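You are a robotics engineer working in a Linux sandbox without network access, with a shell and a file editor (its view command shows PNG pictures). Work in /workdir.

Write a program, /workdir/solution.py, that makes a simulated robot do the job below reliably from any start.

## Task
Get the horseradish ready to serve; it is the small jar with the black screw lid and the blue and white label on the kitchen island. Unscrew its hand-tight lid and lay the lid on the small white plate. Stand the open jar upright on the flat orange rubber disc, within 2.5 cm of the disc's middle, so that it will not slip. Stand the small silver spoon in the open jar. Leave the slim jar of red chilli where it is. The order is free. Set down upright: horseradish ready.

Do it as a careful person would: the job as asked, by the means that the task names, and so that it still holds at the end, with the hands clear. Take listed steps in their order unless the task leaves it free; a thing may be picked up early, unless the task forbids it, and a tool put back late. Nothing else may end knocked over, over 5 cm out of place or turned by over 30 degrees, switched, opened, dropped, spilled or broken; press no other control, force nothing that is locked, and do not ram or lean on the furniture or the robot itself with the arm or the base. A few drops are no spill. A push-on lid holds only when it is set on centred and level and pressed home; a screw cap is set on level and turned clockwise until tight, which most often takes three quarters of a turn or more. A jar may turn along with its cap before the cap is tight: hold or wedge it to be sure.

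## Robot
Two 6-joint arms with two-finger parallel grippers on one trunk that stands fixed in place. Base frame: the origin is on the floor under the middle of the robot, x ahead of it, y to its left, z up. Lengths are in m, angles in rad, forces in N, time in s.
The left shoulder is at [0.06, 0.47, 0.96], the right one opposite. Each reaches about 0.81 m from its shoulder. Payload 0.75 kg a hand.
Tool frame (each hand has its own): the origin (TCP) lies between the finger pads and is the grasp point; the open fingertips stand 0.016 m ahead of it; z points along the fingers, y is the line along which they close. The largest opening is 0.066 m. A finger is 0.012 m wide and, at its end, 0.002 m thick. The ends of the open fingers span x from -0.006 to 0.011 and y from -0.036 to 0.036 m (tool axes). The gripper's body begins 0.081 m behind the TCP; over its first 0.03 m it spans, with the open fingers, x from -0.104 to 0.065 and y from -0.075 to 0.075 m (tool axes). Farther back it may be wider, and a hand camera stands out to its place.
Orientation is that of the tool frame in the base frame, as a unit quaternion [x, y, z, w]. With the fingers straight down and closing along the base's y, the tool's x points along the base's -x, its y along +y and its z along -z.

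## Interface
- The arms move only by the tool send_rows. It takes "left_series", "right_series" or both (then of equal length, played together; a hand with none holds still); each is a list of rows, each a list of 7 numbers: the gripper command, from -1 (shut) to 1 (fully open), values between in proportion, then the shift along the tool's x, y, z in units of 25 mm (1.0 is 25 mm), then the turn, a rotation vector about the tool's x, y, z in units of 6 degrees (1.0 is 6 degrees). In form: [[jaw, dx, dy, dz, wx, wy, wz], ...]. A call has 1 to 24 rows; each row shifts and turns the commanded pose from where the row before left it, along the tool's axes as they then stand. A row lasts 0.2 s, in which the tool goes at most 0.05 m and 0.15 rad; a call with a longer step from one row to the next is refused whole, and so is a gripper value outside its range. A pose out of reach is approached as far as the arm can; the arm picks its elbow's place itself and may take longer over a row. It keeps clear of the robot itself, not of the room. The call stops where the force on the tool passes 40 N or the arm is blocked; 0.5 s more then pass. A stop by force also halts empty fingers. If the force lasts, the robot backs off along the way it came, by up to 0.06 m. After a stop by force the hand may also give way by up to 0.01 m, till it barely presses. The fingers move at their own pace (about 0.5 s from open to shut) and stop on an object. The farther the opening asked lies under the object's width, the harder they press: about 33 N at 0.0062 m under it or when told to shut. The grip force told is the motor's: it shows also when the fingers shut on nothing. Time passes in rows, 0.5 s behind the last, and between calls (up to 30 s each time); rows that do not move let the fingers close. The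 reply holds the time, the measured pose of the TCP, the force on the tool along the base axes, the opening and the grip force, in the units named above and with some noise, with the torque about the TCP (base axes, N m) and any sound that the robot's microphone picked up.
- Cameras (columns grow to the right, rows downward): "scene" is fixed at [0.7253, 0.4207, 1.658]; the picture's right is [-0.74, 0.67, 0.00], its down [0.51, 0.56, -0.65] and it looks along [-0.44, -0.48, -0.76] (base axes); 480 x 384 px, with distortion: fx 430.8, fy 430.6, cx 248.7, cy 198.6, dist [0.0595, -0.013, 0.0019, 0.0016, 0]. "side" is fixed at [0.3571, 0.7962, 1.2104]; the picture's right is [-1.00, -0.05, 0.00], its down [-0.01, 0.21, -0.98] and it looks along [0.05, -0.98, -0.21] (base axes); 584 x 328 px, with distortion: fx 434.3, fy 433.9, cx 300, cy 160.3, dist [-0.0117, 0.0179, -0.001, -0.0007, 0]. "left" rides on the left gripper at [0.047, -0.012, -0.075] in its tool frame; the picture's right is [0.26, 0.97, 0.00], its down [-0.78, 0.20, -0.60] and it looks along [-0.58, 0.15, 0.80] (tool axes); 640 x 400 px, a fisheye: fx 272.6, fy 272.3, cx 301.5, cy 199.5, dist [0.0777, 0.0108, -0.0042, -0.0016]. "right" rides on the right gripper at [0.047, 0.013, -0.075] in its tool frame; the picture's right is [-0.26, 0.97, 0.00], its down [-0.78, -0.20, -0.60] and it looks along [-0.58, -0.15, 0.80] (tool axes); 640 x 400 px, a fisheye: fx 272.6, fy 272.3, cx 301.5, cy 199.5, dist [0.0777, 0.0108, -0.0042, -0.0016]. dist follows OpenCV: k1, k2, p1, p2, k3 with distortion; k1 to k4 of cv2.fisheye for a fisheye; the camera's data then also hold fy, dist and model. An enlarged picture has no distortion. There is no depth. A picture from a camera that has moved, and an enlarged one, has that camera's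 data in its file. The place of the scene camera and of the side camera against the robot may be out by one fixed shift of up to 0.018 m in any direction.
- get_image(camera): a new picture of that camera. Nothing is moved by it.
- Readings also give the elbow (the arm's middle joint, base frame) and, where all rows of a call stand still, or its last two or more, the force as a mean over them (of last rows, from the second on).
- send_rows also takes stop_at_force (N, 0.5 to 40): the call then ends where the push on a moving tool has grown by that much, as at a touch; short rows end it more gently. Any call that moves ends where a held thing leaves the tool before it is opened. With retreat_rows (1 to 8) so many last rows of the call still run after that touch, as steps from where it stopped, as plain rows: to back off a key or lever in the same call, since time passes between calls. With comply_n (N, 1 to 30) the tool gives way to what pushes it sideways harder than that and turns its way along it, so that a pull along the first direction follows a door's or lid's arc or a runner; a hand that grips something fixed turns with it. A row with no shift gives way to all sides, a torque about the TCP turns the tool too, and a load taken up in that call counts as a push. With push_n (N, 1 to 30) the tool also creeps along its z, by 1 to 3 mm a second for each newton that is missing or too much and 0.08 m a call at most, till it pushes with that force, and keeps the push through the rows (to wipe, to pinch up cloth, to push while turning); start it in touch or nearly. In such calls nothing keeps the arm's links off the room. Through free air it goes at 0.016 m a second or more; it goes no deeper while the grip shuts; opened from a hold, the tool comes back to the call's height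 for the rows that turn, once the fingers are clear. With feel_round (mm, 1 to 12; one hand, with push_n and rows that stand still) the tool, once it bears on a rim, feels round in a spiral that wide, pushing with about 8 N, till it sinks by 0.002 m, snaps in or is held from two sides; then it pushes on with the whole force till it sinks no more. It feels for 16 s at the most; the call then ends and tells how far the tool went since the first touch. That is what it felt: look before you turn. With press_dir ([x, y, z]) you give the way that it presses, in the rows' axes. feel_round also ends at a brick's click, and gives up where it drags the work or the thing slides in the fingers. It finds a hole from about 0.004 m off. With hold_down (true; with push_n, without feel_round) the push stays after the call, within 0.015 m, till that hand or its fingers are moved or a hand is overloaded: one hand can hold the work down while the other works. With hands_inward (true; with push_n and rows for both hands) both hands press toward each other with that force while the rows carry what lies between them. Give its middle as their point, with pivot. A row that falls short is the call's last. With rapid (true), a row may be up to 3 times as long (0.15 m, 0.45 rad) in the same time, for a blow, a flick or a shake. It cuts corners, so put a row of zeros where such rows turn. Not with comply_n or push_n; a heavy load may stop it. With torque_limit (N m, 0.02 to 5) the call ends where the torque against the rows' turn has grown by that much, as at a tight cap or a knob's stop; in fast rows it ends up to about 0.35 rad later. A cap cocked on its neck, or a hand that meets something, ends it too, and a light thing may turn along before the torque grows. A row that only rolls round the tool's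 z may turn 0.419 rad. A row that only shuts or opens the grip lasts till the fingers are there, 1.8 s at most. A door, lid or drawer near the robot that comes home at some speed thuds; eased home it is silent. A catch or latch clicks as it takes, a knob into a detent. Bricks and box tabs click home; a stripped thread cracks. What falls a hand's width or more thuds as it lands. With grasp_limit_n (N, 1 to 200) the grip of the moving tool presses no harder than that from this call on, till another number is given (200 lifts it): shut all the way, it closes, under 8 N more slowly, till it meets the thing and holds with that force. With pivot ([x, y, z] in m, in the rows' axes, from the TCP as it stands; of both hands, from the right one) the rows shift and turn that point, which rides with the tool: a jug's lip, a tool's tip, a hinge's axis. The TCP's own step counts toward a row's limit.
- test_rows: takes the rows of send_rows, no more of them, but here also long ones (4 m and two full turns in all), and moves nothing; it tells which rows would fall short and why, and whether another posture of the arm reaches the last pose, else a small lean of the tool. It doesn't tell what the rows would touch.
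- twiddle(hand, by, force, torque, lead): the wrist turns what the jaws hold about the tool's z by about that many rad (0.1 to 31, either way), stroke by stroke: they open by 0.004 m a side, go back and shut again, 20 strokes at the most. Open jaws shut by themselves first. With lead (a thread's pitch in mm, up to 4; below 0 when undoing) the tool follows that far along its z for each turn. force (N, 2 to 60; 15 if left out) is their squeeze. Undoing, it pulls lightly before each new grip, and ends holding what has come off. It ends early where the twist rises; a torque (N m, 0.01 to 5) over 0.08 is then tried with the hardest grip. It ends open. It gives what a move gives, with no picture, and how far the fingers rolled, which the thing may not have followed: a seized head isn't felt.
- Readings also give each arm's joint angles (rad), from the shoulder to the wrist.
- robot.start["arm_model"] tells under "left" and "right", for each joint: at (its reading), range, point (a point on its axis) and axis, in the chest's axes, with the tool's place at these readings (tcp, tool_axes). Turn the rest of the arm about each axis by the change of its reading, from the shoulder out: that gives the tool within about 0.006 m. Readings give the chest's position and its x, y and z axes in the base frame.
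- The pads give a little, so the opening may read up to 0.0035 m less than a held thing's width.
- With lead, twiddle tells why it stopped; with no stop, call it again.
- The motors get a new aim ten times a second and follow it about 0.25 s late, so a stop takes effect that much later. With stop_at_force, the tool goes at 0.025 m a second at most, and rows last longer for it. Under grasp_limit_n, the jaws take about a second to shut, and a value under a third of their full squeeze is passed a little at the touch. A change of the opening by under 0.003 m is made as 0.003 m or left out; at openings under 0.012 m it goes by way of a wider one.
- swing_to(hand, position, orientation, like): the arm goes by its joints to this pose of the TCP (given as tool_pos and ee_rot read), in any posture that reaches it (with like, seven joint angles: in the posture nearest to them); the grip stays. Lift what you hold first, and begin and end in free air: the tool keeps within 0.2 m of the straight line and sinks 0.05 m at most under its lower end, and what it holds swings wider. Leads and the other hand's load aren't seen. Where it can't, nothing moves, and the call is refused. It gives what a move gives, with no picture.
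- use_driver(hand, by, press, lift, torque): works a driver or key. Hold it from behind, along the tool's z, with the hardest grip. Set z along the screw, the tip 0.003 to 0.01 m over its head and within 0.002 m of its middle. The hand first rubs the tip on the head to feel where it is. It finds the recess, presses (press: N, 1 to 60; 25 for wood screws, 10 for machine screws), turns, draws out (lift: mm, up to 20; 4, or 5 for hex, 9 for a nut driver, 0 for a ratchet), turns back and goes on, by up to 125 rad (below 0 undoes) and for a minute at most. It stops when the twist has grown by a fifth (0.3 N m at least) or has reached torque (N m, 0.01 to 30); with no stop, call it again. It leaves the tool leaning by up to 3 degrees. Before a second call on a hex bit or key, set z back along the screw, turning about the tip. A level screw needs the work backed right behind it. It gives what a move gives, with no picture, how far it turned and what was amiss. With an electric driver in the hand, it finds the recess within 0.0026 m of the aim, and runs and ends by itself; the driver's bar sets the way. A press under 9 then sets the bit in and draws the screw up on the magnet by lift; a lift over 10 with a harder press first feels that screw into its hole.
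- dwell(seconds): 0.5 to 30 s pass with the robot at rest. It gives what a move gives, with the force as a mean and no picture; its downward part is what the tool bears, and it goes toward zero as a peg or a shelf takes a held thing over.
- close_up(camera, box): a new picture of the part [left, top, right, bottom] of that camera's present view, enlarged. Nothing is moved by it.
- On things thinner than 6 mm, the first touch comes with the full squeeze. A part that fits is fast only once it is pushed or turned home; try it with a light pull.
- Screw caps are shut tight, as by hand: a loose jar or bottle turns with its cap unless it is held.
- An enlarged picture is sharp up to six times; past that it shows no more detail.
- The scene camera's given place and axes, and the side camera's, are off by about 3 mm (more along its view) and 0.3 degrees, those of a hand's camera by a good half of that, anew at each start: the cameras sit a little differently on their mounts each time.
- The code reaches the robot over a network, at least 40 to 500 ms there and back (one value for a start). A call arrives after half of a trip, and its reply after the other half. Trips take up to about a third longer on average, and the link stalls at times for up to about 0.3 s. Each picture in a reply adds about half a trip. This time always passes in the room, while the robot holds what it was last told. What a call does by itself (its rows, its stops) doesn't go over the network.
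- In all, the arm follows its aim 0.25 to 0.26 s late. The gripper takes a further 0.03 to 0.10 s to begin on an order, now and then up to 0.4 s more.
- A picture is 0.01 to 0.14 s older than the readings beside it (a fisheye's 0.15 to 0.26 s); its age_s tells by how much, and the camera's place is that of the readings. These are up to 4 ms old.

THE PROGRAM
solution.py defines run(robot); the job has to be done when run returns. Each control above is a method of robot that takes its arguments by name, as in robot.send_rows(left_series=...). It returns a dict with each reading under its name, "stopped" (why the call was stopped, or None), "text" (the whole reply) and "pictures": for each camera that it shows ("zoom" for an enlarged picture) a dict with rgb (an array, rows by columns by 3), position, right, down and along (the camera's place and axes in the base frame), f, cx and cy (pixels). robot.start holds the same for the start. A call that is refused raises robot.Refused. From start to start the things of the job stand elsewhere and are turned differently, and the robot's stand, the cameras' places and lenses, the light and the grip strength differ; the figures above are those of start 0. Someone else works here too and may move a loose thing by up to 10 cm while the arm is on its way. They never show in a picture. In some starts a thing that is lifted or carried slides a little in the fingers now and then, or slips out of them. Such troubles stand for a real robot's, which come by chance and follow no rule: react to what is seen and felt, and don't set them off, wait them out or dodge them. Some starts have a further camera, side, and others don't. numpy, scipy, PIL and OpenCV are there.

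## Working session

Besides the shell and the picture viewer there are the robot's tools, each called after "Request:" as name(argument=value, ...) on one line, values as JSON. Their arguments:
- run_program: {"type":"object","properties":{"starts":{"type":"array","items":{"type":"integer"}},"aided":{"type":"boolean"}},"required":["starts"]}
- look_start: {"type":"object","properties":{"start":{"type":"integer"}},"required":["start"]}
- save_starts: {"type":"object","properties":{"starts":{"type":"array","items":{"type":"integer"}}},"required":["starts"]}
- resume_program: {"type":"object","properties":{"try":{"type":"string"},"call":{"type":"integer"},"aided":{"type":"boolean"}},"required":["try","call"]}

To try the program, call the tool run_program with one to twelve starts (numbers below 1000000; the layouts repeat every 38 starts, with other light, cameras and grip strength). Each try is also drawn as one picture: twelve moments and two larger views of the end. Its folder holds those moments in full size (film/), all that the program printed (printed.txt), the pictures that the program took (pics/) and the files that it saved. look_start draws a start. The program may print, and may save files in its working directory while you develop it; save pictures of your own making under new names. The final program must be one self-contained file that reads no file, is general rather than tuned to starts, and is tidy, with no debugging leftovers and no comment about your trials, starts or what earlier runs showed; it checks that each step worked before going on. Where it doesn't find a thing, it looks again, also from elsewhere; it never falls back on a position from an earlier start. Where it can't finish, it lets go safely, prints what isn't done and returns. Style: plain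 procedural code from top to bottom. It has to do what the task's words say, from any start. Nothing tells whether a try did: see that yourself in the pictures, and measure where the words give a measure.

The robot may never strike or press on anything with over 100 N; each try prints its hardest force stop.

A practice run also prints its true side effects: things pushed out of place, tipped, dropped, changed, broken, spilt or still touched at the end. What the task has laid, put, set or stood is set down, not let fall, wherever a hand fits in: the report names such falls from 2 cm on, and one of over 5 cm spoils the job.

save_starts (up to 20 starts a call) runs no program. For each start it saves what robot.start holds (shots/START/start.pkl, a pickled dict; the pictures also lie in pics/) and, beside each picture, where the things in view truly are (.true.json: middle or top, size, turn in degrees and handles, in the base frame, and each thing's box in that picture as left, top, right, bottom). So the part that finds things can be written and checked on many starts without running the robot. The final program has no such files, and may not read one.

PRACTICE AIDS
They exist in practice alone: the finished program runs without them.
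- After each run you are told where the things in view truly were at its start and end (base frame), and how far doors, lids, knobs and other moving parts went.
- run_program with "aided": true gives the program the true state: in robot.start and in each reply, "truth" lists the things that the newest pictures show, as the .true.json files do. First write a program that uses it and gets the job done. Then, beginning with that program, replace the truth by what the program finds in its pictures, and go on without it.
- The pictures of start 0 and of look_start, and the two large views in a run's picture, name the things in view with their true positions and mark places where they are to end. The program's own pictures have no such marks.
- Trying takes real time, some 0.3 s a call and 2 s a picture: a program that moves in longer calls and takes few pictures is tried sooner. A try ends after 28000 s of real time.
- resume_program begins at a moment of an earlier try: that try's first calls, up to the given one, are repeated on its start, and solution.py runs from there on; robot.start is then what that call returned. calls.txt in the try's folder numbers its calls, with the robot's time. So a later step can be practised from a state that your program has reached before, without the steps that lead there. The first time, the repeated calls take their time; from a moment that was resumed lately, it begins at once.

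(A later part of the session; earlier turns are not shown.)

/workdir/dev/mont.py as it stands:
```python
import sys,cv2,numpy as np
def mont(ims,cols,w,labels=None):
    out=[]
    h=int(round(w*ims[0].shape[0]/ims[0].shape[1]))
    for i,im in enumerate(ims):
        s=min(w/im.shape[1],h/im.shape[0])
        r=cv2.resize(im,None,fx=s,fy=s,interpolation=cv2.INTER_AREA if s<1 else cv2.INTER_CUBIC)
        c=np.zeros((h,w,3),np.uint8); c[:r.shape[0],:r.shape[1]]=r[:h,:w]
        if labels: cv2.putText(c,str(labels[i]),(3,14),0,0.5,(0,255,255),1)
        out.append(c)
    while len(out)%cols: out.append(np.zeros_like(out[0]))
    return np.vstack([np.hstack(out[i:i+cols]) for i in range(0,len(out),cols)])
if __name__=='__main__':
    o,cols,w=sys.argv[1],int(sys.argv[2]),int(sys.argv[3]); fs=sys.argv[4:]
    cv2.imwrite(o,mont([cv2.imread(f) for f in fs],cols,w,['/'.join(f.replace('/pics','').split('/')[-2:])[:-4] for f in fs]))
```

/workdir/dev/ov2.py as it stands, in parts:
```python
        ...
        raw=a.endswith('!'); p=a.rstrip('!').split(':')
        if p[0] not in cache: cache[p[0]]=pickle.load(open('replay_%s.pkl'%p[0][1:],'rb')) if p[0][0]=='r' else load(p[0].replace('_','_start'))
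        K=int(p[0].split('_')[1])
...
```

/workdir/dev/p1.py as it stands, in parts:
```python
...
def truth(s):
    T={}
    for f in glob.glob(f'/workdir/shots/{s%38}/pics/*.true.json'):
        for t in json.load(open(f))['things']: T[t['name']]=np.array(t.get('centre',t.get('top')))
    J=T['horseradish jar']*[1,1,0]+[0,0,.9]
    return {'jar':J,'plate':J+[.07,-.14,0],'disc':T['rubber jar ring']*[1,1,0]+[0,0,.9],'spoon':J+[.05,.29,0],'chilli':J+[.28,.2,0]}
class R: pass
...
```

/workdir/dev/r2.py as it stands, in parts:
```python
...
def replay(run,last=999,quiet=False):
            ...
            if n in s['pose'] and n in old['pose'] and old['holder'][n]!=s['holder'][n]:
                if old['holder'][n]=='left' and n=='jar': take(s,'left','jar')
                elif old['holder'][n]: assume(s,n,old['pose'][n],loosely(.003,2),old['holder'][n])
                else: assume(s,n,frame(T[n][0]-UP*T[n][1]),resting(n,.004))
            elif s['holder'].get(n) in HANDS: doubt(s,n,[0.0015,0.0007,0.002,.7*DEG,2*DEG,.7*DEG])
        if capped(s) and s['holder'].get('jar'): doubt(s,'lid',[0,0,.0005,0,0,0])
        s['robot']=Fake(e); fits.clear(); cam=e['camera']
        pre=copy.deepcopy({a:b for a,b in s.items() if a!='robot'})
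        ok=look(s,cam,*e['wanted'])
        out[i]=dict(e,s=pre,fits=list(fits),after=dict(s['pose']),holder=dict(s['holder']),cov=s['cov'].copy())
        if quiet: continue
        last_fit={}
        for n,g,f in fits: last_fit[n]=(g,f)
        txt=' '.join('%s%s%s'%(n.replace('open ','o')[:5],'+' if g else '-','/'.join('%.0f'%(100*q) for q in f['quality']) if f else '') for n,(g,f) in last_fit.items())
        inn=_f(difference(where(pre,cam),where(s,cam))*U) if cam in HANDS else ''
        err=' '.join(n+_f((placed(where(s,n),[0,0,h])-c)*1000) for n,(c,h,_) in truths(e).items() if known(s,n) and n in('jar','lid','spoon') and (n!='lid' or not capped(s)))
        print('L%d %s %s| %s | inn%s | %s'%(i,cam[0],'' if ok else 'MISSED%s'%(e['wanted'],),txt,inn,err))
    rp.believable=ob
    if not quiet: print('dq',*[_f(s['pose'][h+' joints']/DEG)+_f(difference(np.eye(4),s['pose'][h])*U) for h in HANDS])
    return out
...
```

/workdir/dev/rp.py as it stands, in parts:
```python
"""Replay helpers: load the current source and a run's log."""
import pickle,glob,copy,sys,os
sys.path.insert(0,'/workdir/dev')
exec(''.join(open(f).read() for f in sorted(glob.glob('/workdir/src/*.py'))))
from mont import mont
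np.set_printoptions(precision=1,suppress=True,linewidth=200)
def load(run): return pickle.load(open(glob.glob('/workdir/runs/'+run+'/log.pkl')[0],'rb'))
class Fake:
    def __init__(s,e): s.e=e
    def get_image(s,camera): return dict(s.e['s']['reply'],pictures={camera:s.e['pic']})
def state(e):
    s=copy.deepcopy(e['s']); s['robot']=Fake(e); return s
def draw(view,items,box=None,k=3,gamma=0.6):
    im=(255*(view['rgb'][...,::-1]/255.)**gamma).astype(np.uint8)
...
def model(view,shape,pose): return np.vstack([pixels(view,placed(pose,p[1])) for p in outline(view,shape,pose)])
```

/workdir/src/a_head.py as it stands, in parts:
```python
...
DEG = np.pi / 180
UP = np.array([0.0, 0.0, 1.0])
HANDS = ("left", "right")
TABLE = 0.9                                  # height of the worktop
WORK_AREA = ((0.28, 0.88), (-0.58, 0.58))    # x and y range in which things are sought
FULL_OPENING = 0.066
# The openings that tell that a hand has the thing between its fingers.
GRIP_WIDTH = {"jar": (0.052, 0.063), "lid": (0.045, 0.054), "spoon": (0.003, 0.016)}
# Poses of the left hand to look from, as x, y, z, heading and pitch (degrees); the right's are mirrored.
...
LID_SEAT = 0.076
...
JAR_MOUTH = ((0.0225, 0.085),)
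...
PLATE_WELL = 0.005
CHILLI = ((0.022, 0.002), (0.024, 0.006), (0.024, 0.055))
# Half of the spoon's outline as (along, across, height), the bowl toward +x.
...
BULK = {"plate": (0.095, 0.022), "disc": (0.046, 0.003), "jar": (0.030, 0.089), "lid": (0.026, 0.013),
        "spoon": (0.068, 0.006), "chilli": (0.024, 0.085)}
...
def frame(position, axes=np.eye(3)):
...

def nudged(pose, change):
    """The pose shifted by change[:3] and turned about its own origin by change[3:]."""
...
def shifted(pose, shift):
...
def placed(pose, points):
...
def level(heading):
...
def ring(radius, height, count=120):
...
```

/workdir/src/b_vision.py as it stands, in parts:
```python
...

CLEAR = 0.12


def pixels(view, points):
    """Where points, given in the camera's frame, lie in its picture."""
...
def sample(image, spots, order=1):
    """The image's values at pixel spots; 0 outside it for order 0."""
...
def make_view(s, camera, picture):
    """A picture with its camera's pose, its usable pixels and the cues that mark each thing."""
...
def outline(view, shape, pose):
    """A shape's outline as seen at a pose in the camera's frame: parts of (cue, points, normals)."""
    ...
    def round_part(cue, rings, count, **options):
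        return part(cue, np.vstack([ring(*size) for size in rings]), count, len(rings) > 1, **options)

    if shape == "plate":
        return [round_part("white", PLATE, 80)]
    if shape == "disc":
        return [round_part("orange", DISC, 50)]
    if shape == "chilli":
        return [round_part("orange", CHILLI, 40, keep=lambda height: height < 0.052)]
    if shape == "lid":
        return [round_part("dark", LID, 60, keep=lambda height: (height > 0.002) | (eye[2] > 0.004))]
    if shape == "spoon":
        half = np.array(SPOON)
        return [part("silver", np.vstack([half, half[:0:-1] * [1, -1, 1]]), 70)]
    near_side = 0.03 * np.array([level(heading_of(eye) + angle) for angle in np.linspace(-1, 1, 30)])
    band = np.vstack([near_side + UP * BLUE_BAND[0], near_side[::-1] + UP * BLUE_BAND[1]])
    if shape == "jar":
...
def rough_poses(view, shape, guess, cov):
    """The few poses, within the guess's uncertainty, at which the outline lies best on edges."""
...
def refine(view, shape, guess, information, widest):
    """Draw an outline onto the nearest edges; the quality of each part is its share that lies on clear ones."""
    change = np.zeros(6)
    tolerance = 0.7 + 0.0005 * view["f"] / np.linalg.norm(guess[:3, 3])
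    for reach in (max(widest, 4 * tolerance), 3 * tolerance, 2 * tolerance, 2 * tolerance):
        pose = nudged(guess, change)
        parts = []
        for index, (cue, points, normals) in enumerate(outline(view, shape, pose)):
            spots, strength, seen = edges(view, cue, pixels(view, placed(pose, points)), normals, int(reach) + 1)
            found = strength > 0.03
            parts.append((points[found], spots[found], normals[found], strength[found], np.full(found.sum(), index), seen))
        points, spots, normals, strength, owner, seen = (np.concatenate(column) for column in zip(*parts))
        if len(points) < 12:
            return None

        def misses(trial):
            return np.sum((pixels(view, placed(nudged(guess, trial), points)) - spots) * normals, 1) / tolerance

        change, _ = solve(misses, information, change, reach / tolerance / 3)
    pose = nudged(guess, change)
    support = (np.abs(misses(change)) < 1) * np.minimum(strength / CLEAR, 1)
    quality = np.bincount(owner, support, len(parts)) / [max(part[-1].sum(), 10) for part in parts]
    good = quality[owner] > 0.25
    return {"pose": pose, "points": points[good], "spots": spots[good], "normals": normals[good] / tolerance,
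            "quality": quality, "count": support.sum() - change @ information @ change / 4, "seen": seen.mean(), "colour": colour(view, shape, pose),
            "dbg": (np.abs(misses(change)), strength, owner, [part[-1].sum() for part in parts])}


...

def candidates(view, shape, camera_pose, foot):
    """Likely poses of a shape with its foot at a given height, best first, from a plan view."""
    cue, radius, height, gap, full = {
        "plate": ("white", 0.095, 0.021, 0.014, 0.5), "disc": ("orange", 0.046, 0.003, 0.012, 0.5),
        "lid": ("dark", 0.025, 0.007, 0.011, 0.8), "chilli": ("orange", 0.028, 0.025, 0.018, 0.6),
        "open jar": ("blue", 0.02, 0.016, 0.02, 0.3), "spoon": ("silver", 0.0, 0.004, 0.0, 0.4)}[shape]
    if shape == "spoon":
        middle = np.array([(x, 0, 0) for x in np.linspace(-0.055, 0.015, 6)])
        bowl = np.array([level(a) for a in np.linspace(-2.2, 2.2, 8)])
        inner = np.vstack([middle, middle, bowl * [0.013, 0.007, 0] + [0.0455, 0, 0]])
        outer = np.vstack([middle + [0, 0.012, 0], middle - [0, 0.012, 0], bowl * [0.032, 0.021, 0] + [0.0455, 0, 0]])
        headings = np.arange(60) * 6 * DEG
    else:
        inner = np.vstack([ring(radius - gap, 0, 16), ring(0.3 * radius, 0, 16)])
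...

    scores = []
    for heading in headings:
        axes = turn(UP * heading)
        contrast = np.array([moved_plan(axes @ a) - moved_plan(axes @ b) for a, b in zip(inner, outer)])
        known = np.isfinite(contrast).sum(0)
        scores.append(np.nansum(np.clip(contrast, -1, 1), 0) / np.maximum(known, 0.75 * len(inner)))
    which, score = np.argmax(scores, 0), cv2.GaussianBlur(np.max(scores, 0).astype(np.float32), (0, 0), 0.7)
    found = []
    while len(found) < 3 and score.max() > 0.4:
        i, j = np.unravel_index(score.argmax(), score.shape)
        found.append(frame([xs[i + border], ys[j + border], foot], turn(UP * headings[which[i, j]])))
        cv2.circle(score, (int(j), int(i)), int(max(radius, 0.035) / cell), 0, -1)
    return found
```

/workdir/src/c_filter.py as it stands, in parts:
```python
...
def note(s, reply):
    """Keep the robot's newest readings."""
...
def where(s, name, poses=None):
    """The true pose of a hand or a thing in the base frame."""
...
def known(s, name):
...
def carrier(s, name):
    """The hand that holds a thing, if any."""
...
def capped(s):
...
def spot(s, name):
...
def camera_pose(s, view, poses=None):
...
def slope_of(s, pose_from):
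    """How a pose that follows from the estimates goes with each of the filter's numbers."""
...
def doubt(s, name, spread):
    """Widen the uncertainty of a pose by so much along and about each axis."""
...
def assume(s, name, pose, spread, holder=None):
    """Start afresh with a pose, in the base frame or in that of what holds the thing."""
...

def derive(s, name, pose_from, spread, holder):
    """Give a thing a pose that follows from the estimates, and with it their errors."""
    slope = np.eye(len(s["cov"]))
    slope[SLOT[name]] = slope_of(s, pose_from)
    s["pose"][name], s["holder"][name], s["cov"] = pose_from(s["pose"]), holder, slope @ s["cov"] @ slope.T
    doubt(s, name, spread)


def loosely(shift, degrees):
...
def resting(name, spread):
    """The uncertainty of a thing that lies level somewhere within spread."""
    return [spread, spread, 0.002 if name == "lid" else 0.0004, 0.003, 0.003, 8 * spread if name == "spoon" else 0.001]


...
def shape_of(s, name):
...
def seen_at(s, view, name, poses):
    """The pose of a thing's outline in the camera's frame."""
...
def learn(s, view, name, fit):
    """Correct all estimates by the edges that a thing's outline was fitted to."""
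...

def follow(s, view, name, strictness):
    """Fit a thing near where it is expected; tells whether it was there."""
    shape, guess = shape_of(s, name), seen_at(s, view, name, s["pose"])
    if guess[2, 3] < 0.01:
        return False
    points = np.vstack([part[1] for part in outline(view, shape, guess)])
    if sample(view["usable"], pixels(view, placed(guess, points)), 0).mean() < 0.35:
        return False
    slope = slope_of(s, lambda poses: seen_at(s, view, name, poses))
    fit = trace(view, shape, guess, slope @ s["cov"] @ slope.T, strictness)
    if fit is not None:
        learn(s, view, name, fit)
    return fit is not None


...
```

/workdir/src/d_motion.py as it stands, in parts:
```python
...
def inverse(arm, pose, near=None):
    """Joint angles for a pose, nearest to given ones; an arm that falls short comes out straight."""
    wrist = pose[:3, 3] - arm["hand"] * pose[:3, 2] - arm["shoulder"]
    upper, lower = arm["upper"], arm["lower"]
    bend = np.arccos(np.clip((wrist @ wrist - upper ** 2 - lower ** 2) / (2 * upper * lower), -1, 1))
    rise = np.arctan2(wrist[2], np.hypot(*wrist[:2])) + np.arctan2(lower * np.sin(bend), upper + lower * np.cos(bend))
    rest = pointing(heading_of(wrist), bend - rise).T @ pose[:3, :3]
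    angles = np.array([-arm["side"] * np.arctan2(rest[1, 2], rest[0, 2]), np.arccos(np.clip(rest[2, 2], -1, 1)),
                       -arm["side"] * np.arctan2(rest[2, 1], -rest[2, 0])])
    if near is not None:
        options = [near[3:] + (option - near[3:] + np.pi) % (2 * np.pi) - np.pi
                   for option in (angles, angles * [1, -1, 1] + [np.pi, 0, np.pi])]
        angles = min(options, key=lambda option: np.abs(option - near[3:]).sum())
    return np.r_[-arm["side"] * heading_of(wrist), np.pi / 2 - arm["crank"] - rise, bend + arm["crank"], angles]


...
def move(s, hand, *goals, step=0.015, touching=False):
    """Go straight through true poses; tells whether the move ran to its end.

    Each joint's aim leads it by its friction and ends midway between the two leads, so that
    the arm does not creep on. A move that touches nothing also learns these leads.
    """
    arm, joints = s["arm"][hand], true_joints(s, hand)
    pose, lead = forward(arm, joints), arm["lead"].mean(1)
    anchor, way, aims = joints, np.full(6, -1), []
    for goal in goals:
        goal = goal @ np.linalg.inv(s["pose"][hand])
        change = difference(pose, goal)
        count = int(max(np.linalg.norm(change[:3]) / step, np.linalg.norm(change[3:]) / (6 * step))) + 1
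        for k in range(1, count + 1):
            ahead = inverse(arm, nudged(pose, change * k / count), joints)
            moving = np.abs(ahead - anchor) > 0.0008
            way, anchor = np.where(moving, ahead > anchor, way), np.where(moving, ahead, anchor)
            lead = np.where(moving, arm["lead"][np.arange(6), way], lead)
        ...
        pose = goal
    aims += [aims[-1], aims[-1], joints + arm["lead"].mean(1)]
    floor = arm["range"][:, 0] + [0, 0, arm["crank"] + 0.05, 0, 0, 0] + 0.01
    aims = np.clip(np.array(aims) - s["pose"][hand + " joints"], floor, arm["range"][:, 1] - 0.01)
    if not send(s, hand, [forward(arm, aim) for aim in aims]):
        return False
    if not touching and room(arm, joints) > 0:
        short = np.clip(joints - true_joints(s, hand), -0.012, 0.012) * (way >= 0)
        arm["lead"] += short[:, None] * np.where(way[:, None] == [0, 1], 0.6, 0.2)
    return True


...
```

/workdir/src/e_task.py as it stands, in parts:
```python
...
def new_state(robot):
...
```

```bash
cd /workdir && python3 - <<'E'
p='/workdir/src/a_head.py'; t=open(p).read()
t=t.replace('CHILLI = ((0.022, 0.002), (0.024, 0.006), (0.024, 0.055))','CHILLI = ((0.0215, 0.001), (0.0235, 0.005), (0.0235, 0.052), (0.0205, 0.084))')
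t=t.replace('''FULL_OPENING = 0.066
''','''FULL_OPENING = 0.066
SURE, LIKELY = 0.66, 0.48                    # share of an outline that has to lie on edges
''')
open(p,'w').write(t)
p='/workdir/src/b_vision.py'; t=open(p).read()
t=t.replace('CLEAR = 0.12\n\n\n','')
t=t.replace('''[round_part("orange", CHILLI, 40, keep=lambda height: height < 0.052)]''','''[round_part("glass", CHILLI, 50, keep=lambda height: np.abs(height - 0.062) > 0.008)]''')
a=t.index('    pose = nudged(guess, change)\n    support'); b=t.index('def candidates(')
t=t[:a]+'''    support = (np.abs(misses(change)) < 1) * np.minimum(strength / 0.08, 1)
    shares = np.bincount(owner, support, len(parts)) / [max(part[-1].sum(), 10) for part in parts]
    good = shares[owner] > 0.25
    return {"points": points[good], "spots": spots[good], "normals": normals[good] / tolerance, "shares": shares, "pose": nudged(guess, change),
            "quality": shares.sum() / min(len(parts), 2) * (seen.mean() > 0.4)}


def in_sight(view, shape, pose):
    """Whether enough of a shape would show at a pose in the camera's frame, and not edge on."""
    eye = np.linalg.inv(pose)[:3, 3]
    steepness = (abs(eye[2]) if shape == "spoon" else eye[2]) / np.linalg.norm(eye)
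    if pose[2, 3] < 0.01 or (shape in ("plate", "lid", "spoon") and steepness < 0.3):
        return False
    points = np.vstack([part[1] for part in outline(view, shape, pose)])
    return sample(view["usable"], pixels(view, placed(pose, points)), 0).mean() > 0.4


def trace(view, shape, guess, cov, needed):
    """Fit a shape to the picture near a guessed pose in the camera's frame; None if it is not there."""
    poses, widest = rough_poses(view, shape, guess, cov)
    fits = [refine(view, shape, pose, np.linalg.inv(cov), widest) for pose in poses]
    fit = max(fits, key=lambda fit: fit["quality"] if fit else 0)
    return fit if believable(shape, fit, needed) else None


def believable(shape, fit, needed):
    return fit is not None and fit["quality"] > needed


def handle_contrast(view, jar):
    """How clearly a thin bar sticks out of the mouth of a jar, whose pose is in the camera's frame."""
    best = 0.0
    for heading in np.arange(72) * 5 * DEG:
        for lean in np.array([8, 14, 20, 26]) * DEG:
            rises = np.linspace(0.006, 0.036, 12)[:, None]
            line = level(heading) * (0.018 + np.tan(lean) * rises) + UP * (JAR_MOUTH[0][1] + rises)
            spots = pixels(view, placed(jar, line))
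            along = spots[-1] - spots[0]
            if np.linalg.norm(along) < 12 or not sample(view["usable"], spots, 0).all():
                continue
            aside = along[::-1] * [1, -1] / np.linalg.norm(along) * 0.008 * view["f"] / np.linalg.norm(jar[:3, 3])
            left, middle, right = (sample(view["cue"]["silver"], spots + k * aside) for k in (-1, 0, 1))
            best = max(best, np.percentile(middle - np.maximum(left, right), 25))
    return best


'''+t[b:]
t=t.replace('def candidates(view, shape, camera_pose, foot):\n    """Likely poses of a shape with its foot at a given height, best first, from a plan view."""','def candidates(view, shape, camera_pose, foot, near):\n    """Likely poses of a shape with its foot at a given height, from a plan view; near a place, if one is given."""')
t=t.replace('"open jar": ("blue", 0.02, 0.016, 0.02, 0.3), "spoon": ("silver", 0.0, 0.004, 0.0, 0.4)','"open jar": ("silver", 0.036, 0.035, 0.02, 0.7), "spoon": ("silver", 0.0, 0.004, 0.0, 0.4)')
t=t.replace('"lid": ("dark", 0.025, 0.007, 0.011, 0.8)','"lid": ("dark", 0.025, 0.007, 0.011, 0.6)')
t=t.replace('''    found = []
    while len(found) < 3''','''    if near is not None:
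        score *= np.linalg.norm(plan[border:-border, border:-border, :2] - near[:2], axis=2) < 0.13
    found = []
    while len(found) < 3''')
open(p,'w').write(t)

p='/workdir/src/c_filter.py'; t=open(p).read()
a=t.index('def follow(')
t=t[:a]+'''def follow(s, view, name, needed):
    """Fit a thing near where it is expected; tells whether it was there."""
    if name == "spoon" and s["holder"][name] == "jar":
        return handle_contrast(view, seen_at(s, view, "jar", s["pose"])) > 0.25
    shape, guess = shape_of(s, name), seen_at(s, view, name, s["pose"])
    if not in_sight(view, shape, guess):
        return False
    slope = slope_of(s, lambda poses: seen_at(s, view, name, poses))
    fit = trace(view, shape, guess, slope @ s["cov"] @ slope.T, needed)
    if fit is not None:
        learn(s, view, name, fit)
    return fit is not None


def seek(s, view, name):
    """Search for a thing, within a hand's breadth of where it was or else everywhere, and start afresh with it."""
    if name == "lid" and not known(s, name):
        assume(s, name, frame(UP * LID_SEAT), loosely(0.002, 2), "jar")
        if follow(s, view, name, SURE):
            return True
        forget(s, name)
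    mark, rise = ("lid", LID_SEAT) if name == "jar" and capped(s) else (name, 0.0)
    shape, camera = shape_of(s, mark), camera_pose(s, view)
    slope = slope_of(s, lambda poses: camera_pose(s, view, poses))
    wobble = np.sqrt(np.diag(slope @ s["cov"] @ slope.T)[3:].max()) + DEG
    blur = 0.012 if shape in ("chilli", "open jar") else 0.005
    for pose in candidates(view, shape, camera, TABLE + rise, spot(s, name) if known(s, name) else None):
        guess = np.linalg.inv(camera) @ pose
        cov = np.eye(6) * wobble ** 2
        cov[:3, :3] = camera[:3, :3].T @ np.diag([blur, blur, 0.003 + 0.1 * wobble]) ** 2 @ camera[:3, :3]
        fit = trace(view, shape, guess, cov, (SURE + LIKELY) / 2) if in_sight(view, shape, guess) else None
        if fit is not None:
            assume(s, name, shifted(pose, -UP * rise), resting(name, 0.05))
            learn(s, view, mark, fit)
            return True
    return False


def look(s, camera, *wanted):
    """Take a picture and update all that it shows, searching for the wanted things; gives those that it shows."""
    note(s, s["robot"].get_image(camera=camera))
    view = make_view(s, camera, s["reply"]["pictures"][camera])
    for hand in HANDS:
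        travelled = min(np.abs(s["joints"][hand] - s["posture"][hand]).max(), 1.0)
        doubt(s, hand, loosely(0.0002 + 0.002 * travelled, 0.05 + 0.5 * travelled))
    s["posture"] = s["joints"]
    shown = set()
    for needed in (SURE, LIKELY):
        shown |= {name for name in BULK if name not in shown and known(s, name) and follow(s, view, name, needed)}
    if capped(s) and "lid" in shown:
        shown.add("jar")
    return shown | {name for name in wanted if name not in shown and not carrier(s, name) and seek(s, view, name)}


'''
t=t.replace('''def derive(''','''def forget(s, name):
    del s["pose"][name], s["holder"][name]


def derive(''')
t=t.replace('''[spread, spread, 0.002 if name == "lid" else 0.0004,''','''[spread, spread, 0.003 if name == "lid" else 0.0004,''')
open(p,'w').write(t)

p='/workdir/src/d_motion.py'; t=open(p).read()
t=t.replace('''    anchor, way, aims = joints, np.full(6, -1), []
''','''    origin, anchor, way, aims = joints, joints, np.full(6, -1), []
''')
t=t.replace('''        arm["lead"] += short[:, None] * np.where(way[:, None] == [0, 1], 0.6, 0.2)
''','''        far = np.abs(joints - origin)[:, None] > 0.1
        arm["lead"] += short[:, None] * np.where(way[:, None] == [0, 1], 0.7, 0.4 * far)
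''')
open(p,'w').write(t)
E
cd dev && python3 - <<'E'
t=open('r2.py').read()
t=t.replace("f['quality']) if f","f['shares']) if f").replace("ok=look(s,cam,*e['wanted'])","ok=look(s,cam,*e['wanted'])>=set(e['wanted'])")
open('r2.py','w').write(t)
E
cat > s1.py <<'E'
"""Seek every thing everywhere in the replayed looks: hits, misses while in sight, false finds."""
from rp import *
import collections
part=int(sys.argv[1]); only=sys.argv[2].split(','); C=collections.Counter()
for f in sorted(glob.glob(sys.argv[3] if len(sys.argv)>3 else 'replay_*.pkl')):
    last={}
    for i,e in pickle.load(open(f,'rb')).items():
        s0=state(e); cam=e['camera']; key=s0['joints'][cam] if cam in HANDS else s0['joints']['left']
        if cam in last and np.abs(last[cam]-key).max()<.1: continue
        last[cam]=key
        if i%2!=part: continue
        v=make_view(s0,cam,e['pic']); s0['pose']=dict(e['after']); s0['holder']=dict(e['holder']); s0['cov']=e['cov'].copy(); del s0['robot']
        for n in only:
            s=copy.deepcopy(s0)
            if carrier(s,n) or (n=='lid' and capped(s)) or (n=='spoon' and s['holder'].get(n)): continue
            if known(s,n): P=where(s,n)
            else: continue
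            m='lid' if n=='jar' and capped(s) else n; sh=shape_of(s,n); vis=in_sight(v,shape_of(s,m),seen_at(s,v,m,s['pose']))
            if n!='jar' or capped(s): forget(s,n)
            ok=seek(s,v,n); d=np.linalg.norm(spot(s,n)-P[:3,3]) if ok else 0
            r='hit' if ok and d<.012 else 'FALSE' if ok else 'miss' if vis else 'hidden'
            C[sh,cam[0],r]+=1
            if r in('FALSE','miss'): print(f[7:-4],i,cam[0],sh,r,np.round(d*1000),end='; ')
print(); print(sorted(C.items()))
E
export OMP_NUM_THREADS=1; (for a in "0 9" "5 14"; do (for k in $a; do python3 r2.py 007_$k > r_$k.txt 2>&1; done) & done; wait); cut -c1-175 r_5.txt | head -60; cut -c1-150 r_14.txt | grep " l "
```

```text
L0 s | plate+74 disc+100 spoon+87 | inn | spoon[-12.8 -16.2 0.0]
L1 r MISSED('jar', 'plate', 'chilli')| plate+86 disc+72 lid-26 chill+60 | inn[-4.7 -5.3 1.0 0.4 2.5 -2.5] | spoon[-2.8 -9.0 -0.0]
L2 l | disc+92 chill+60 plate+49 | inn[-2.5 -7.2 7.6 -3.6 0.4 1.1] | spoon[-0.4 -6.3 0.0]
L3 r MISSED('jar',)| plate+94 disc+72 chill+53 lid-27 | inn[-0.2 -0.3 0.4 -0.0 0.0 -0.0] | spoon[-0.4 -6.3 0.0]
L4 r MISSED('jar',)| plate+93 disc+67 chill+54 lid-28 | inn[-0.1 0.1 0.0 0.0 0.0 -0.0] | spoon[-0.5 -6.1 0.0]
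L5 l MISSED('jar',)| disc+100 spoon+72 lid-37 | inn[0.3 -0.3 -1.6 -0.1 -0.1 -0.1] | spoon[0.4 -5.1 0.1]
L6 r | plate+90 lid+80 | inn[-0.1 -0.7 -0.2 0.0 0.3 0.1] | jar[5.7 2.3 -0.0] spoon[0.5 -5.4 0.1]
L8 r | plate+98 jar-44/1/38 lid+56 | inn[-0.1 0.1 0.2 -0.0 0.0 0.0] | jar[5.8 2.5 -0.0] spoon[0.4 -5.4 0.1]
L9 r | plate+86 disc+82 jar+43/41/71 lid+82 chill-41 | inn[-1.4 -1.3 -1.7 -0.0 -0.4 0.3] | jar[0.3 -1.9 0.0] spoon[-0.1 -3.1 0.1]
L10 l | jar+57/35/45 | inn[1.1 -0.3 -6.2 0.1 0.9 -0.2] | jar[0.4 -2.2 0.1] spoon[-0.0 -3.7 0.1]
L12 r | plate+82 disc+78 jar+51/38/66 lid+82 chill-40 | inn[-1.3 -0.4 -0.3 0.1 -0.1 0.1] | jar[-0.5 -2.7 -0.0] spoon[-0.0 -2.9 0.1]
L13 r | plate+80 disc+84 jar+51/38/69 lid+77 chill+50 | inn[-0.0 -0.1 -0.1 0.1 0.1 0.0] | jar[-0.6 -2.9 -0.0] spoon[0.2 -2.5 0.1]
L14 l | jar+62/42/80 | inn[0.7 1.4 0.3 -0.5 -0.2 0.2] | jar[0.0 -3.5 -0.0] spoon[0.8 -3.1 0.1]
L15 l | jar+65/59/64 | inn[0.1 -1.7 0.0 0.0 -0.2 -0.2] | jar[0.6 -3.5 -0.0] spoon[1.5 -3.2 0.1]
L16 l | jar+33/74/98 | inn[-0.1 0.1 0.1 0.1 -0.0 0.1] | jar[0.7 -3.2 -0.3] spoon[1.4 -3.2 0.1]
L17 r | plate+85 disc- jar+42/15/75 lid+81 chill-38 | inn[-0.1 0.1 0.2 0.0 0.1 0.0] | jar[1.0 -3.6 -0.3] spoon[1.3 -3.0 0.1]
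L18 r | disc- jar+39/27/60 lid+71 chill-31 | inn[0.1 -0.0 -0.1 0.0 -0.0 0.0] | jar[0.5 -4.3 0.3] spoon[1.3 -3.0 0.1]
L19 l | jar+43/80/64 | inn[-0.0 -0.2 0.1 -0.0 -0.0 -0.0] | jar[-0.1 -3.7 -0.0] spoon[1.3 -3.0 0.1]
L20 r | disc- jar+45/28/70 lid+68 chill-30 | inn[0.1 0.1 -0.2 -0.0 -0.0 0.0] | jar[-0.1 -4.3 1.0] spoon[1.3 -3.0 0.1]
L21 l | jar+44/76/59 | inn[-0.0 -0.1 0.1 0.0 -0.0 -0.0] | jar[0.4 -2.8 0.4] spoon[1.3 -3.0 0.1]
L22 r | disc- jar+42/15/62 lid+73 chill-35 | inn[-0.0 0.1 -0.1 0.0 0.0 0.0] | jar[0.5 -3.0 1.2] spoon[1.4 -2.9 0.1]
L23 l | jar+34/70/52 | inn[0.0 0.0 0.1 0.0 -0.0 0.0] | jar[1.2 -3.7 0.9] spoon[1.4 -2.9 0.1]
L24 r | disc- jar+49/18/72 lid+72 chill-39 | inn[0.1 0.1 -0.2 -0.0 -0.0 0.0] | jar[0.6 -4.4 2.1] spoon[1.4 -2.9 0.1]
L25 l | jar+52/65/55 | inn[-0.0 -0.0 0.1 0.0 -0.0 0.0] | jar[0.4 -3.4 1.5] spoon[1.4 -2.9 0.1]
L26 r | plate+85 disc- jar+43/22/70 lid+73 chill-34 | inn[0.4 -0.2 -0.0 0.0 0.1 0.1] | jar[0.4 -4.3 2.8] spoon[1.3 -2.9 0.1]
L28 r | disc+71 ojar-46/0/48 lid+72 spoon- | inn[-0.5 -1.6 -0.3 -0.0 -0.0 -0.1] | jar[0.7 -4.1 3.1] spoon[1.5 -2.6 0.1] lid[0.4 0.9 -3.2]
L29 r | ojar+32/19/93 lid+93 | inn[1.5 1.1 -0.1 0.1 0.2 -0.3] | jar[-1.5 -6.5 2.6] spoon[1.0 -2.7 0.1] lid[-0.6 0.3 -3.0]
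L30 s MISSED('plate',)| plate-24 disc+100 ojar-16/19/31 lid+55 spoon+90 chill+73 | inn | jar[-2.4 -6.8 4.3] spoon[0.7 -2.4 0.1] lid[-0.9 -3.4 2.7]
L31 r | plate+93 disc+81 ojar+49/8/47 lid+83 | inn[-0.4 -0.1 0.8 -0.1 0.2 0.5] | jar[-0.7 -8.0 5.1] spoon[1.0 -2.5 0.1] lid[-1.5 -0.9 -2.3]
L32 r | plate+92 disc+77 ojar-32/47/0 lid+57 chill+67 | inn[0.4 1.7 -0.6 -0.3 -0.0 -0.3] | jar[-1.2 -7.9 5.0] spoon[0.5 -2.6 0.1] lid[-1.3 -1.3 -1.5]
L34 l | disc+53 ojar+39/78/41 | inn[0.9 0.6 0.0 0.0 -0.1 -0.0] | jar[0.8 -4.9 1.6] spoon[1.2 -3.1 0.1] lid[-0.8 -1.5 -1.6]
L35 s MISSED('disc',)| plate+90 disc- ojar-35/0/46 lid+75 spoon+87 chill+59 | inn | jar[0.6 -4.1 0.6] spoon[0.9 -2.2 0.1] lid[-0.8 -2.4 0.9]
L36 l | disc- ojar+50/65/26 | inn[-0.1 0.8 -0.1 0.2 -0.0 -0.0] | jar[-0.2 -2.5 0.0] spoon[0.8 -1.5 0.1] lid[-0.7 -1.8 0.9]
L37 r | plate+99 disc- ojar+38/4/62 lid-38 chill+67 | inn[0.1 0.2 -0.1 -0.1 -0.1 -0.1] | jar[-0.5 -1.8 0.1] spoon[1.3 -1.9 0.1] lid[-0.5 -2.1 0.9]
L38 l | disc+78 ojar+71/40/53 spoon+73 | inn[0.3 0.6 -2.5 -0.2 -0.2 0.0] | jar[-0.4 -2.6 0.2] spoon[1.1 -1.5 0.1] lid[-0.5 -2.2 0.9]
L40 l | disc+68 ojar+34/46/36 spoon+79 | inn[-2.0 -2.3 -2.4 -0.1 0.3 0.2] | jar[0.1 -2.8 0.3] spoon[1.8 -1.3 0.1] lid[-0.3 -2.0 0.9]
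L41 l | disc+61 ojar+34/32/70 spoon+87 | inn[0.6 -1.3 -2.3 -0.2 0.0 0.0] | jar[0.6 -3.0 0.4] spoon[2.4 -1.9 0.0] lid[0.2 -2.4 0.9]
L42 l | spoon+84 | inn[0.1 0.1 0.7 0.1 0.1 -0.0] | jar[0.5 -2.9 0.4] spoon[2.4 -1.8 0.0] lid[0.1 -2.4 0.9]
L43 l |  | inn[0.0 0.0 0.0 0.0 0.0 0.0] | jar[0.5 -2.9 0.4] spoon[2.6 -1.2 0.7] lid[0.1 -2.4 0.9]
L44 l |  | inn[0.0 0.0 0.0 0.0 0.0 0.0] | jar[0.5 -2.9 0.4] spoon[2.6 -7.6 6.3] lid[0.1 -2.4 0.9]
L45 r | plate+96 disc- ojar-31/4/45 lid-35 chill+50 | inn[-0.1 0.3 0.1 -0.0 -0.1 -0.0] | jar[0.5 -3.0 0.4] spoon[2.6 -7.6 6.3] lid[0.1 -2.4 0.9]
L46 l | disc- | inn[0.0 0.0 0.0 0.0 0.0 0.0] | jar[0.5 -3.0 0.4] spoon[2.4 -7.6 5.7] lid[0.1 -2.4 0.9]
L47 r | plate+91 disc- ojar+50/8/54 lid-35 spoon+68 chill+49 | inn[0.2 -0.1 -0.1 -0.0 -0.0 -0.1] | jar[0.6 -2.9 0.5] spoon[0.5 -7.8 3.8] lid[0.3 -2.6 0.9]
L48 l |  | inn[0.0 0.0 0.0 0.0 0.0 0.0] | jar[0.6 -2.9 0.5] spoon[0.5 -7.3 3.4] lid[0.3 -2.6 0.9]
L49 l |  | inn[0.0 0.0 0.0 0.0 0.0 0.0] | jar[-1.4 -4.9 -0.5] spoon[1.3 -8.0 4.7] lid[0.3 -2.6 0.9]
L50 r | plate+91 disc- ojar-35/4/19 lid-40 spoon-40 chill+50 | inn[-0.1 0.1 -0.0 0.0 0.0 -0.0] | jar[-1.4 -4.9 -0.5] spoon[1.3 -7.9 4.7] lid[0.3 -2.6 0.9]
L51 l | plate+79 | inn[0.2 1.5 -1.3 0.3 0.2 0.1] | jar[0.6 -2.9 0.5] spoon[2.8 -7.0 3.9] lid[0.3 -2.6 0.9]
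L52 l | plate+81 disc+76 ojar+50/45/52 lid+48 | inn[-1.7 5.5 -1.3 -0.6 -0.5 0.1] | jar[1.2 -4.0 0.5] lid[0.6 -3.3 1.2]
L53 r | plate+94 disc-40 ojar-49/8/33 lid-40 chill+56 | inn[-0.1 0.0 0.0 -0.0 -0.0 0.0] | jar[1.2 -4.0 0.5] lid[0.6 -3.3 1.2]
L54 l | disc+66 ojar+76/35/35 chill+54 | inn[0.0 0.5 -2.0 -0.1 -0.2 -0.3] | jar[1.2 -4.3 0.6] lid[0.6 -3.5 1.2]
L55 s | plate+50 disc+66 ojar+44/47/32 lid-32 chill+70 | inn | jar[1.0 -4.5 0.7] lid[0.5 -3.3 1.2]
dq [-0.6 -0.2 -0.1 2.7 -1.0 0.5][-1.4 -0.9 0.3 -0.0 -0.3 0.0] [-1.2 -0.0 0.1 1.2 1.5 1.7][-1.3 -0.1 -1.9 0.1 -0.2 0.1]
L2 l | disc+98 spoon+79 chill+59 | inn[2.8 2.8 2.0 1.4 -2.4 1.0] | jar[0.7 -0.3 -0.1] spoon[-1.7 2.4 0.0]
L6 l | disc+96 jar+68/43/62 | inn[-1.9 -3.7 -5.8 0.2 -0.7 -0.4] | jar[3.9 0.2 -0.0] spoon[2.4 2.9 -0.0]
L7 l | disc+96 jar+54/76/58 | inn[-0.4 -0.2 0.5 0.2 -0.1 0.1] | jar[3.3 0.9 -0.0] spoon[2.1 3.5 -0.1]
L11 l | disc+94 jar+68/78/47 | inn[-0.4 0.1 -1.1 0.2 0.0 0.0] | jar[3.2 0.8 -0.0] spoon[2.3 3.3 -0.1]
L12 l | disc+98 jar+53/73/55 | inn[0.1 0.2 0.6 0.1 -0.1 -0.0] | jar[3.0 1.1 -0.0] spoon[2.1 3.6 -0.1]
L16 l | disc+94 jar+70/57/48 | inn[0.1 -0.3 0.6 -0.2 -0.1 0.0] | jar[3.2 1.0 -0.0] spoon[2.4 3.5 -0.1]
L17 l | disc+97 jar+42/72/58 | inn[0.2 0.1 -0.3 0.0 0.0 -0.0] | jar[3.2 1.0 -0.0] spoon[2.4 3.5 -0.1]
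L22 l | disc+98 spoon+71 chill+49 | inn[-0.1 0.2 0.5 -0.4 0.1 0.2] | spoon[2.3 3.6 -0.1]
```

```bash
cd /workdir/dev && export OMP_NUM_THREADS=1; time (python3 s1.py 0 plate,disc,jar,lid,spoon,chilli > a.txt 2>&1 & python3 s1.py 1 plate,disc,jar,lid,spoon,chilli > b.txt 2>&1; wait); cat a.txt b.txt | tr -d "'"
```

```text
007_0 8 l chilli FALSE 420.0; 007_0 22 s plate miss 0; 007_0 22 s chilli miss 0; 007_0 28 l disc miss 0; 007_0 28 l chilli miss 0; 007_0 30 l disc miss 0; 007_0 32 l disc miss 0; 007_0 44 l disc miss 0; 007_0 44 l lid miss 0; 007_0 46 l disc miss 0; 007_0 46 l chilli miss 0; 007_14 2 l jar FALSE 195.0; 007_14 2 l chilli miss 0; 007_5 2 l plate miss 0; 007_5 2 l chilli FALSE 383.0; 007_5 28 r spoon miss 0; 007_5 30 s plate miss 0; 007_5 30 s chilli miss 0; 007_5 34 l disc miss 0; 007_5 36 l disc miss 0; 007_5 36 l open jar miss 0; 007_5 38 l disc miss 0; 007_5 40 l disc miss 0; 007_5 42 l open jar FALSE 221.0; 007_5 46 l disc miss 0; 007_5 52 l plate miss 0; 007_5 52 l disc miss 0; 007_5 52 l lid miss 0; 007_5 54 l disc miss 0; 007_9 2 l plate miss 0; 007_9 2 l jar FALSE 220.0; 007_9 6 r chilli miss 0; 007_9 14 r spoon miss 0; 
[((chilli, l, FALSE), 2), ((chilli, l, hidden), 20), ((chilli, l, hit), 4), ((chilli, l, miss), 3), ((chilli, r, hidden), 3), ((chilli, r, hit), 5), ((chilli, r, miss), 1), ((chilli, s, miss), 2), ((disc, l, hidden), 7), ((disc, l, hit), 10), ((disc, l, miss), 12), ((disc, r, hidden), 1), ((disc, r, hit), 8), ((disc, s, hit), 6), ((jar, l, FALSE), 2), ((jar, l, hidden), 7), ((jar, r, hit), 4), ((lid, l, hidden), 15), ((lid, l, miss), 2), ((lid, r, hit), 2), ((open jar, l, FALSE), 1), ((open jar, l, hidden), 4), ((open jar, l, hit), 9), ((open jar, l, miss), 1), ((open jar, r, hit), 1), ((plate, l, hidden), 25), ((plate, l, hit),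 1), ((plate, l, miss), 3), ((plate, r, hidden), 5), ((plate, r, hit), 4), ((plate, s, hit), 3), ((plate, s, miss), 2), ((spoon, l, hidden), 12), ((spoon, l, hit), 9), ((spoon, r, hidden), 6), ((spoon, r, hit), 1), ((spoon, r, miss), 2), ((spoon, s, hit), 6)]
007_0 5 r chilli miss 0; 007_0 9 r disc miss 0; 007_0 23 r disc FALSE 643.0; 007_0 27 s plate miss 0; 007_0 27 s disc miss 0; 007_0 27 s lid miss 0; 007_0 27 s chilli miss 0; 007_0 33 l disc miss 0; 007_0 33 l open jar FALSE 28.0; 007_0 33 l spoon miss 0; 007_0 47 s plate miss 0; 007_0 47 s disc miss 0; 007_0 47 s open jar miss 0; 007_0 47 s lid miss 0; 007_14 5 r disc FALSE 545.0; 007_5 1 r chilli miss 0; 007_5 9 r chilli miss 0; 007_5 13 r chilli miss 0; 007_5 17 r disc miss 0; 007_5 17 r chilli miss 0; 007_5 35 s plate miss 0; 007_5 35 s disc miss 0; 007_5 35 s lid FALSE 14.0; 007_5 35 s chilli miss 0; 007_5 49 l plate FALSE 14.0; 007_5 55 s plate miss 0; 007_5 55 s disc FALSE 443.0; 007_5 55 s lid miss 0; 007_5 55 s chilli miss 0; 007_9 1 r spoon miss 0; 007_9 9 r disc miss 0; 007_9 9 r chilli miss 0; 
[((chilli, l, hidden), 10), ((chilli, r, hidden), 5), ((chilli, r, hit), 5), ((chilli, r, miss), 6), ((chilli, s, hit), 1), ((chilli, s, miss), 3), ((disc, l, hidden), 5), ((disc, l, hit), 4), ((disc, l, miss), 1), ((disc, r, FALSE), 2), ((disc, r, hidden), 2), ((disc, r, hit), 9), ((disc, r, miss), 3), ((disc, s, FALSE), 1), ((disc, s, miss), 3), ((jar, l, hidden), 5), ((jar, r, hit), 8), ((lid, l, hidden), 5), ((lid, r, hit), 2), ((lid, s, FALSE), 1), ((lid, s, miss), 3), ((open jar, l, FALSE), 1), ((open jar, l, hidden), 4), ((open jar, r, hit), 1), ((open jar, s, hit), 1), ((open jar, s, miss), 1), ((plate, l, FALSE), 1), ((plate, l, hidden), 7), ((plate, l, hit), 2), ((plate, r, hidden), 6), ((plate, r, hit),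 10), ((plate, s, miss), 4), ((spoon, l, hidden), 5), ((spoon, l, miss), 1), ((spoon, r, hidden), 14), ((spoon, r, hit), 1), ((spoon, r, miss), 1), ((spoon, s, hit), 2)]
real	2m38.493s
user	3m32.338s
sys	0m10.050s
```

```bash
cd /workdir/dev && cat > s2.py <<'E'
"""s2.py run:index:thing ... draws what seek tried."""
from rp import *
import rp
ims=[]; labs=[]; cache={}
if os.path.exists('o1.png'): os.remove('o1.png')
for a in sys.argv[1:]:
    run,i,n=a.split(':')
    if run not in cache: cache[run]=pickle.load(open('replay_%s.pkl'%run[1:],'rb')) if run[0]=='r' else load(run.replace('_','_start'))
    e=cache[run][int(i)]; s=state(e); v=make_view(s,e['camera'],e['pic']); s['pose']=dict(e['after']); s['holder']=dict(e['holder'])
    if 'cov' in e: s['cov']=e['cov'].copy()
    fits=[]; ob=rp.believable
    def bel(sh,f,*k): ok=ob(sh,f,*k); fits.append((sh,ok,f)); return ok
    rp.believable=bel
    if known(s,n) and (n!='jar' or capped(s)): forget(s,n)
    seek(s,v,n); rp.believable=ob
    ims.append(draw(v,[(model(v,sh,f['pose']),(0,255,0) if ok else (255,80,0)) for sh,ok,f in fits if f],None,1,0.8)); labs.append(a+' '+' '.join('%.2f'%f['quality'] if f else '-' for _,_,f in fits))
cv2.imwrite('o1.png',mont(ims,3,560,labs))
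E
python3 s2.py r007_14:2:jar r007_9:2:jar r007_0:23:disc r007_5:55:disc r007_0:8:chilli r007_5:2:chilli r007_5:1:jar r007_5:1:chilli r007_0:22:plate
```

```text
(no output)
```

View /workdir/dev/o1.png

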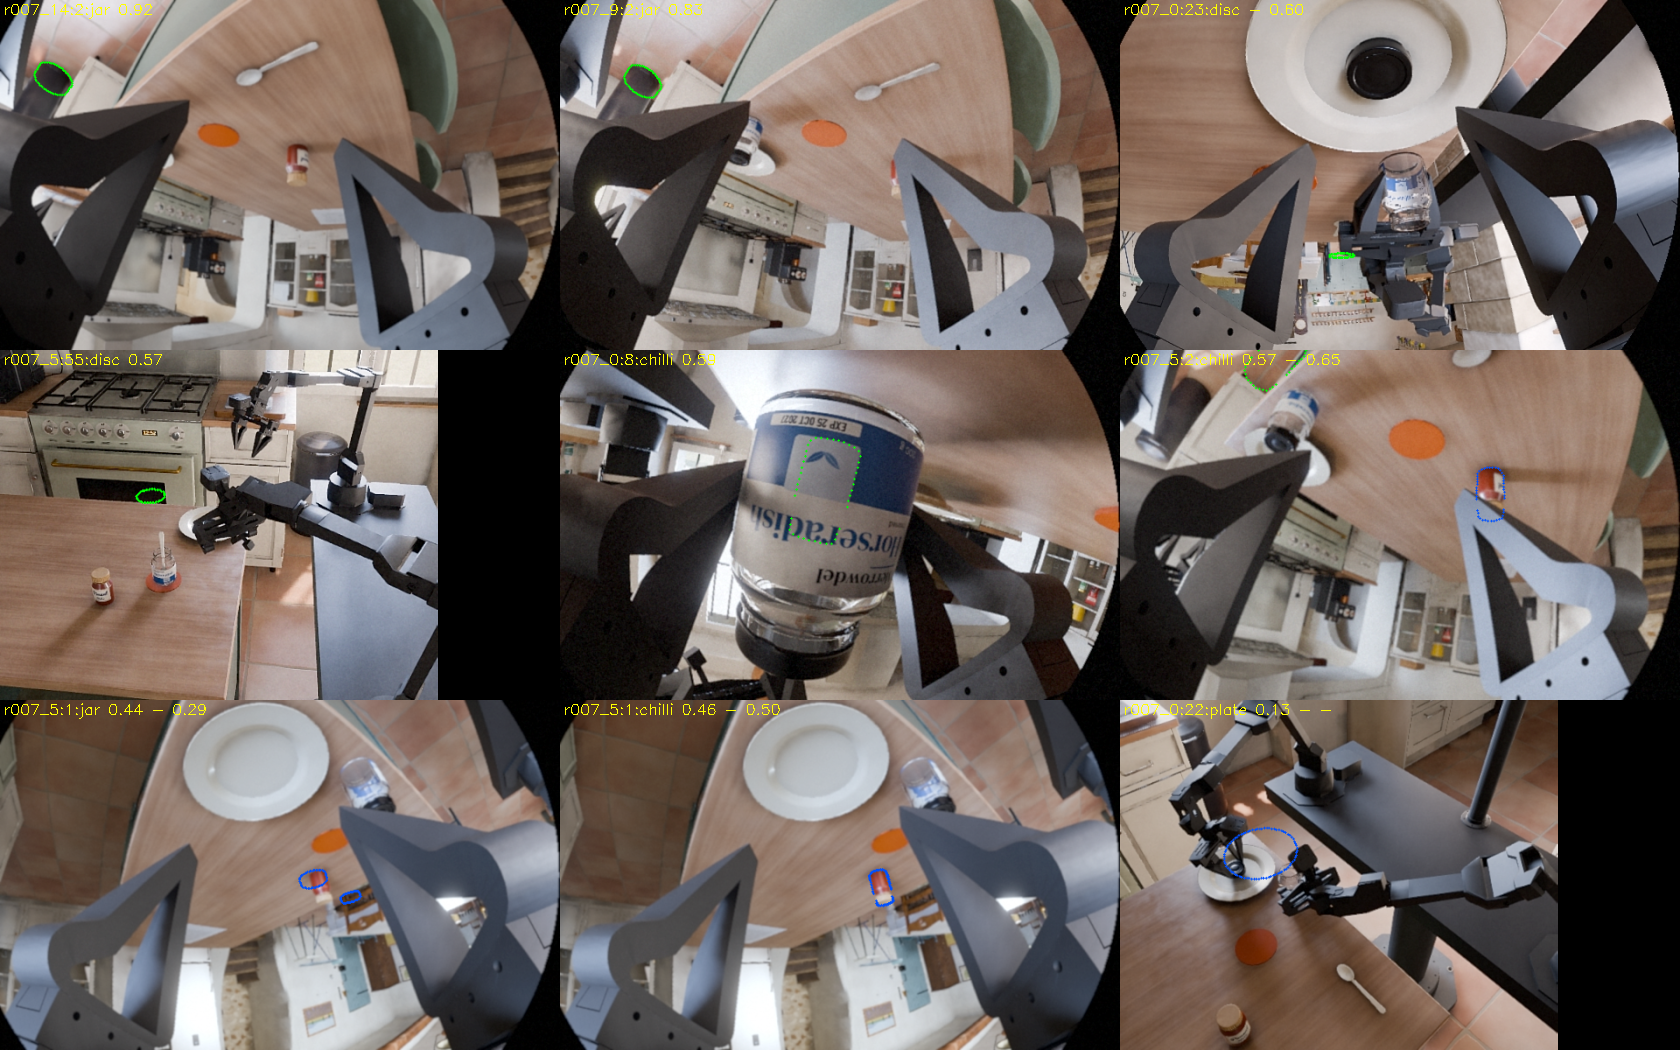

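```bash
cd /workdir/dev && cat > s3.py <<'E'
from rp import *
from p1 import truth,R
import collections
V=collections.defaultdict(list)
SP={'plate':('white',.081,.021,.0285),'disc':('orange',.034,.003,.014),'lid':('dark',.014,.007,.0075),'chilli':('orange',.01,.025,.008),'open jar':('silver',.016,.035,.011)}
def add(v,cam,sh,P):
    g=np.linalg.inv(cam)@P
    if sh not in SP or not in_sight(v,sh,g): return
    eye=np.linalg.inv(g)[:3,3]
    if eye[2]/np.linalg.norm(eye)<.3: return
    c,r,h,r2=SP[sh]; sp=pixels(v,placed(g,np.vstack([ring(r,h,16),ring(r2,h,16)]))); u=sample(v['usable'],sp,0)
    if u.mean()>.7: V[sh,v['camera'][0]].append(np.median(sample(v['cue'][c],sp)[u]))
for k in range(40):
    r=R(); r.start=pickle.load(open(f'/workdir/shots/{k}/start.pkl','rb')); s=new_state(r); T=truth(k); v=make_view(s,'scene',r.start['pictures']['scene'])
    for n in ('plate','disc'): assume(s,n,frame(T[n]),resting(n,.001))
    for n in ('disc','plate'): follow(s,v,n,.5)
    cam=camera_pose(s,v)
    for n in ('plate','disc','chilli'): add(v,cam,n,frame(T[n]))
    add(v,cam,'lid',frame(T['jar']+UP*.076))
for f in sorted(glob.glob('replay_*.pkl')):
    for i,e in pickle.load(open(f,'rb')).items():
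        s=state(e); v=make_view(s,e['camera'],e['pic']); s['pose']=e['after']; s['holder']=e['holder']
        for n in BULK:
            if known(s,n) and not carrier(s,n) and not (n=='disc' and known(s,'jar') and np.linalg.norm(spot(s,'jar')-spot(s,n))<.05): add(v,camera_pose(s,v),shape_of(s,n),where(s,n))
np.set_printoptions(precision=2)
for k in sorted(V): print(k,len(V[k]),np.percentile(V[k],[0,10,25,50,100]))
E
OMP_NUM_THREADS=1 python3 s3.py
```

```text
('chilli', 'l') 7 [0.38 0.41 0.68 1.02 1.64]
('chilli', 'r') 47 [-0.33  1.14  1.28  1.41  2.05]
('chilli', 's') 31 [0.18 0.21 0.29 0.49 1.96]
('disc', 'l') 11 [1.26 1.27 1.43 1.52 1.62]
('disc', 'r') 31 [-0.17  0.08  0.7   1.42  1.71]
('disc', 's') 46 [0.73 1.18 1.38 1.47 1.91]
('lid', 'r') 37 [-0.99 -0.91 -0.82 -0.72 -0.66]
('lid', 's') 44 [-2.11 -1.83 -1.47 -1.22 -0.79]
('open jar', 'l') 11 [0.06 0.34 0.6  0.73 0.96]
('open jar', 'r') 12 [0.78 1.22 1.42 1.45 2.41]
('open jar', 's') 2 [-0.18 -0.12 -0.04  0.1   0.38]
('plate', 'r') 31 [1.59 1.65 1.69 1.87 2.16]
('plate', 's') 46 [0.23 1.6  1.76 1.89 2.54]
```

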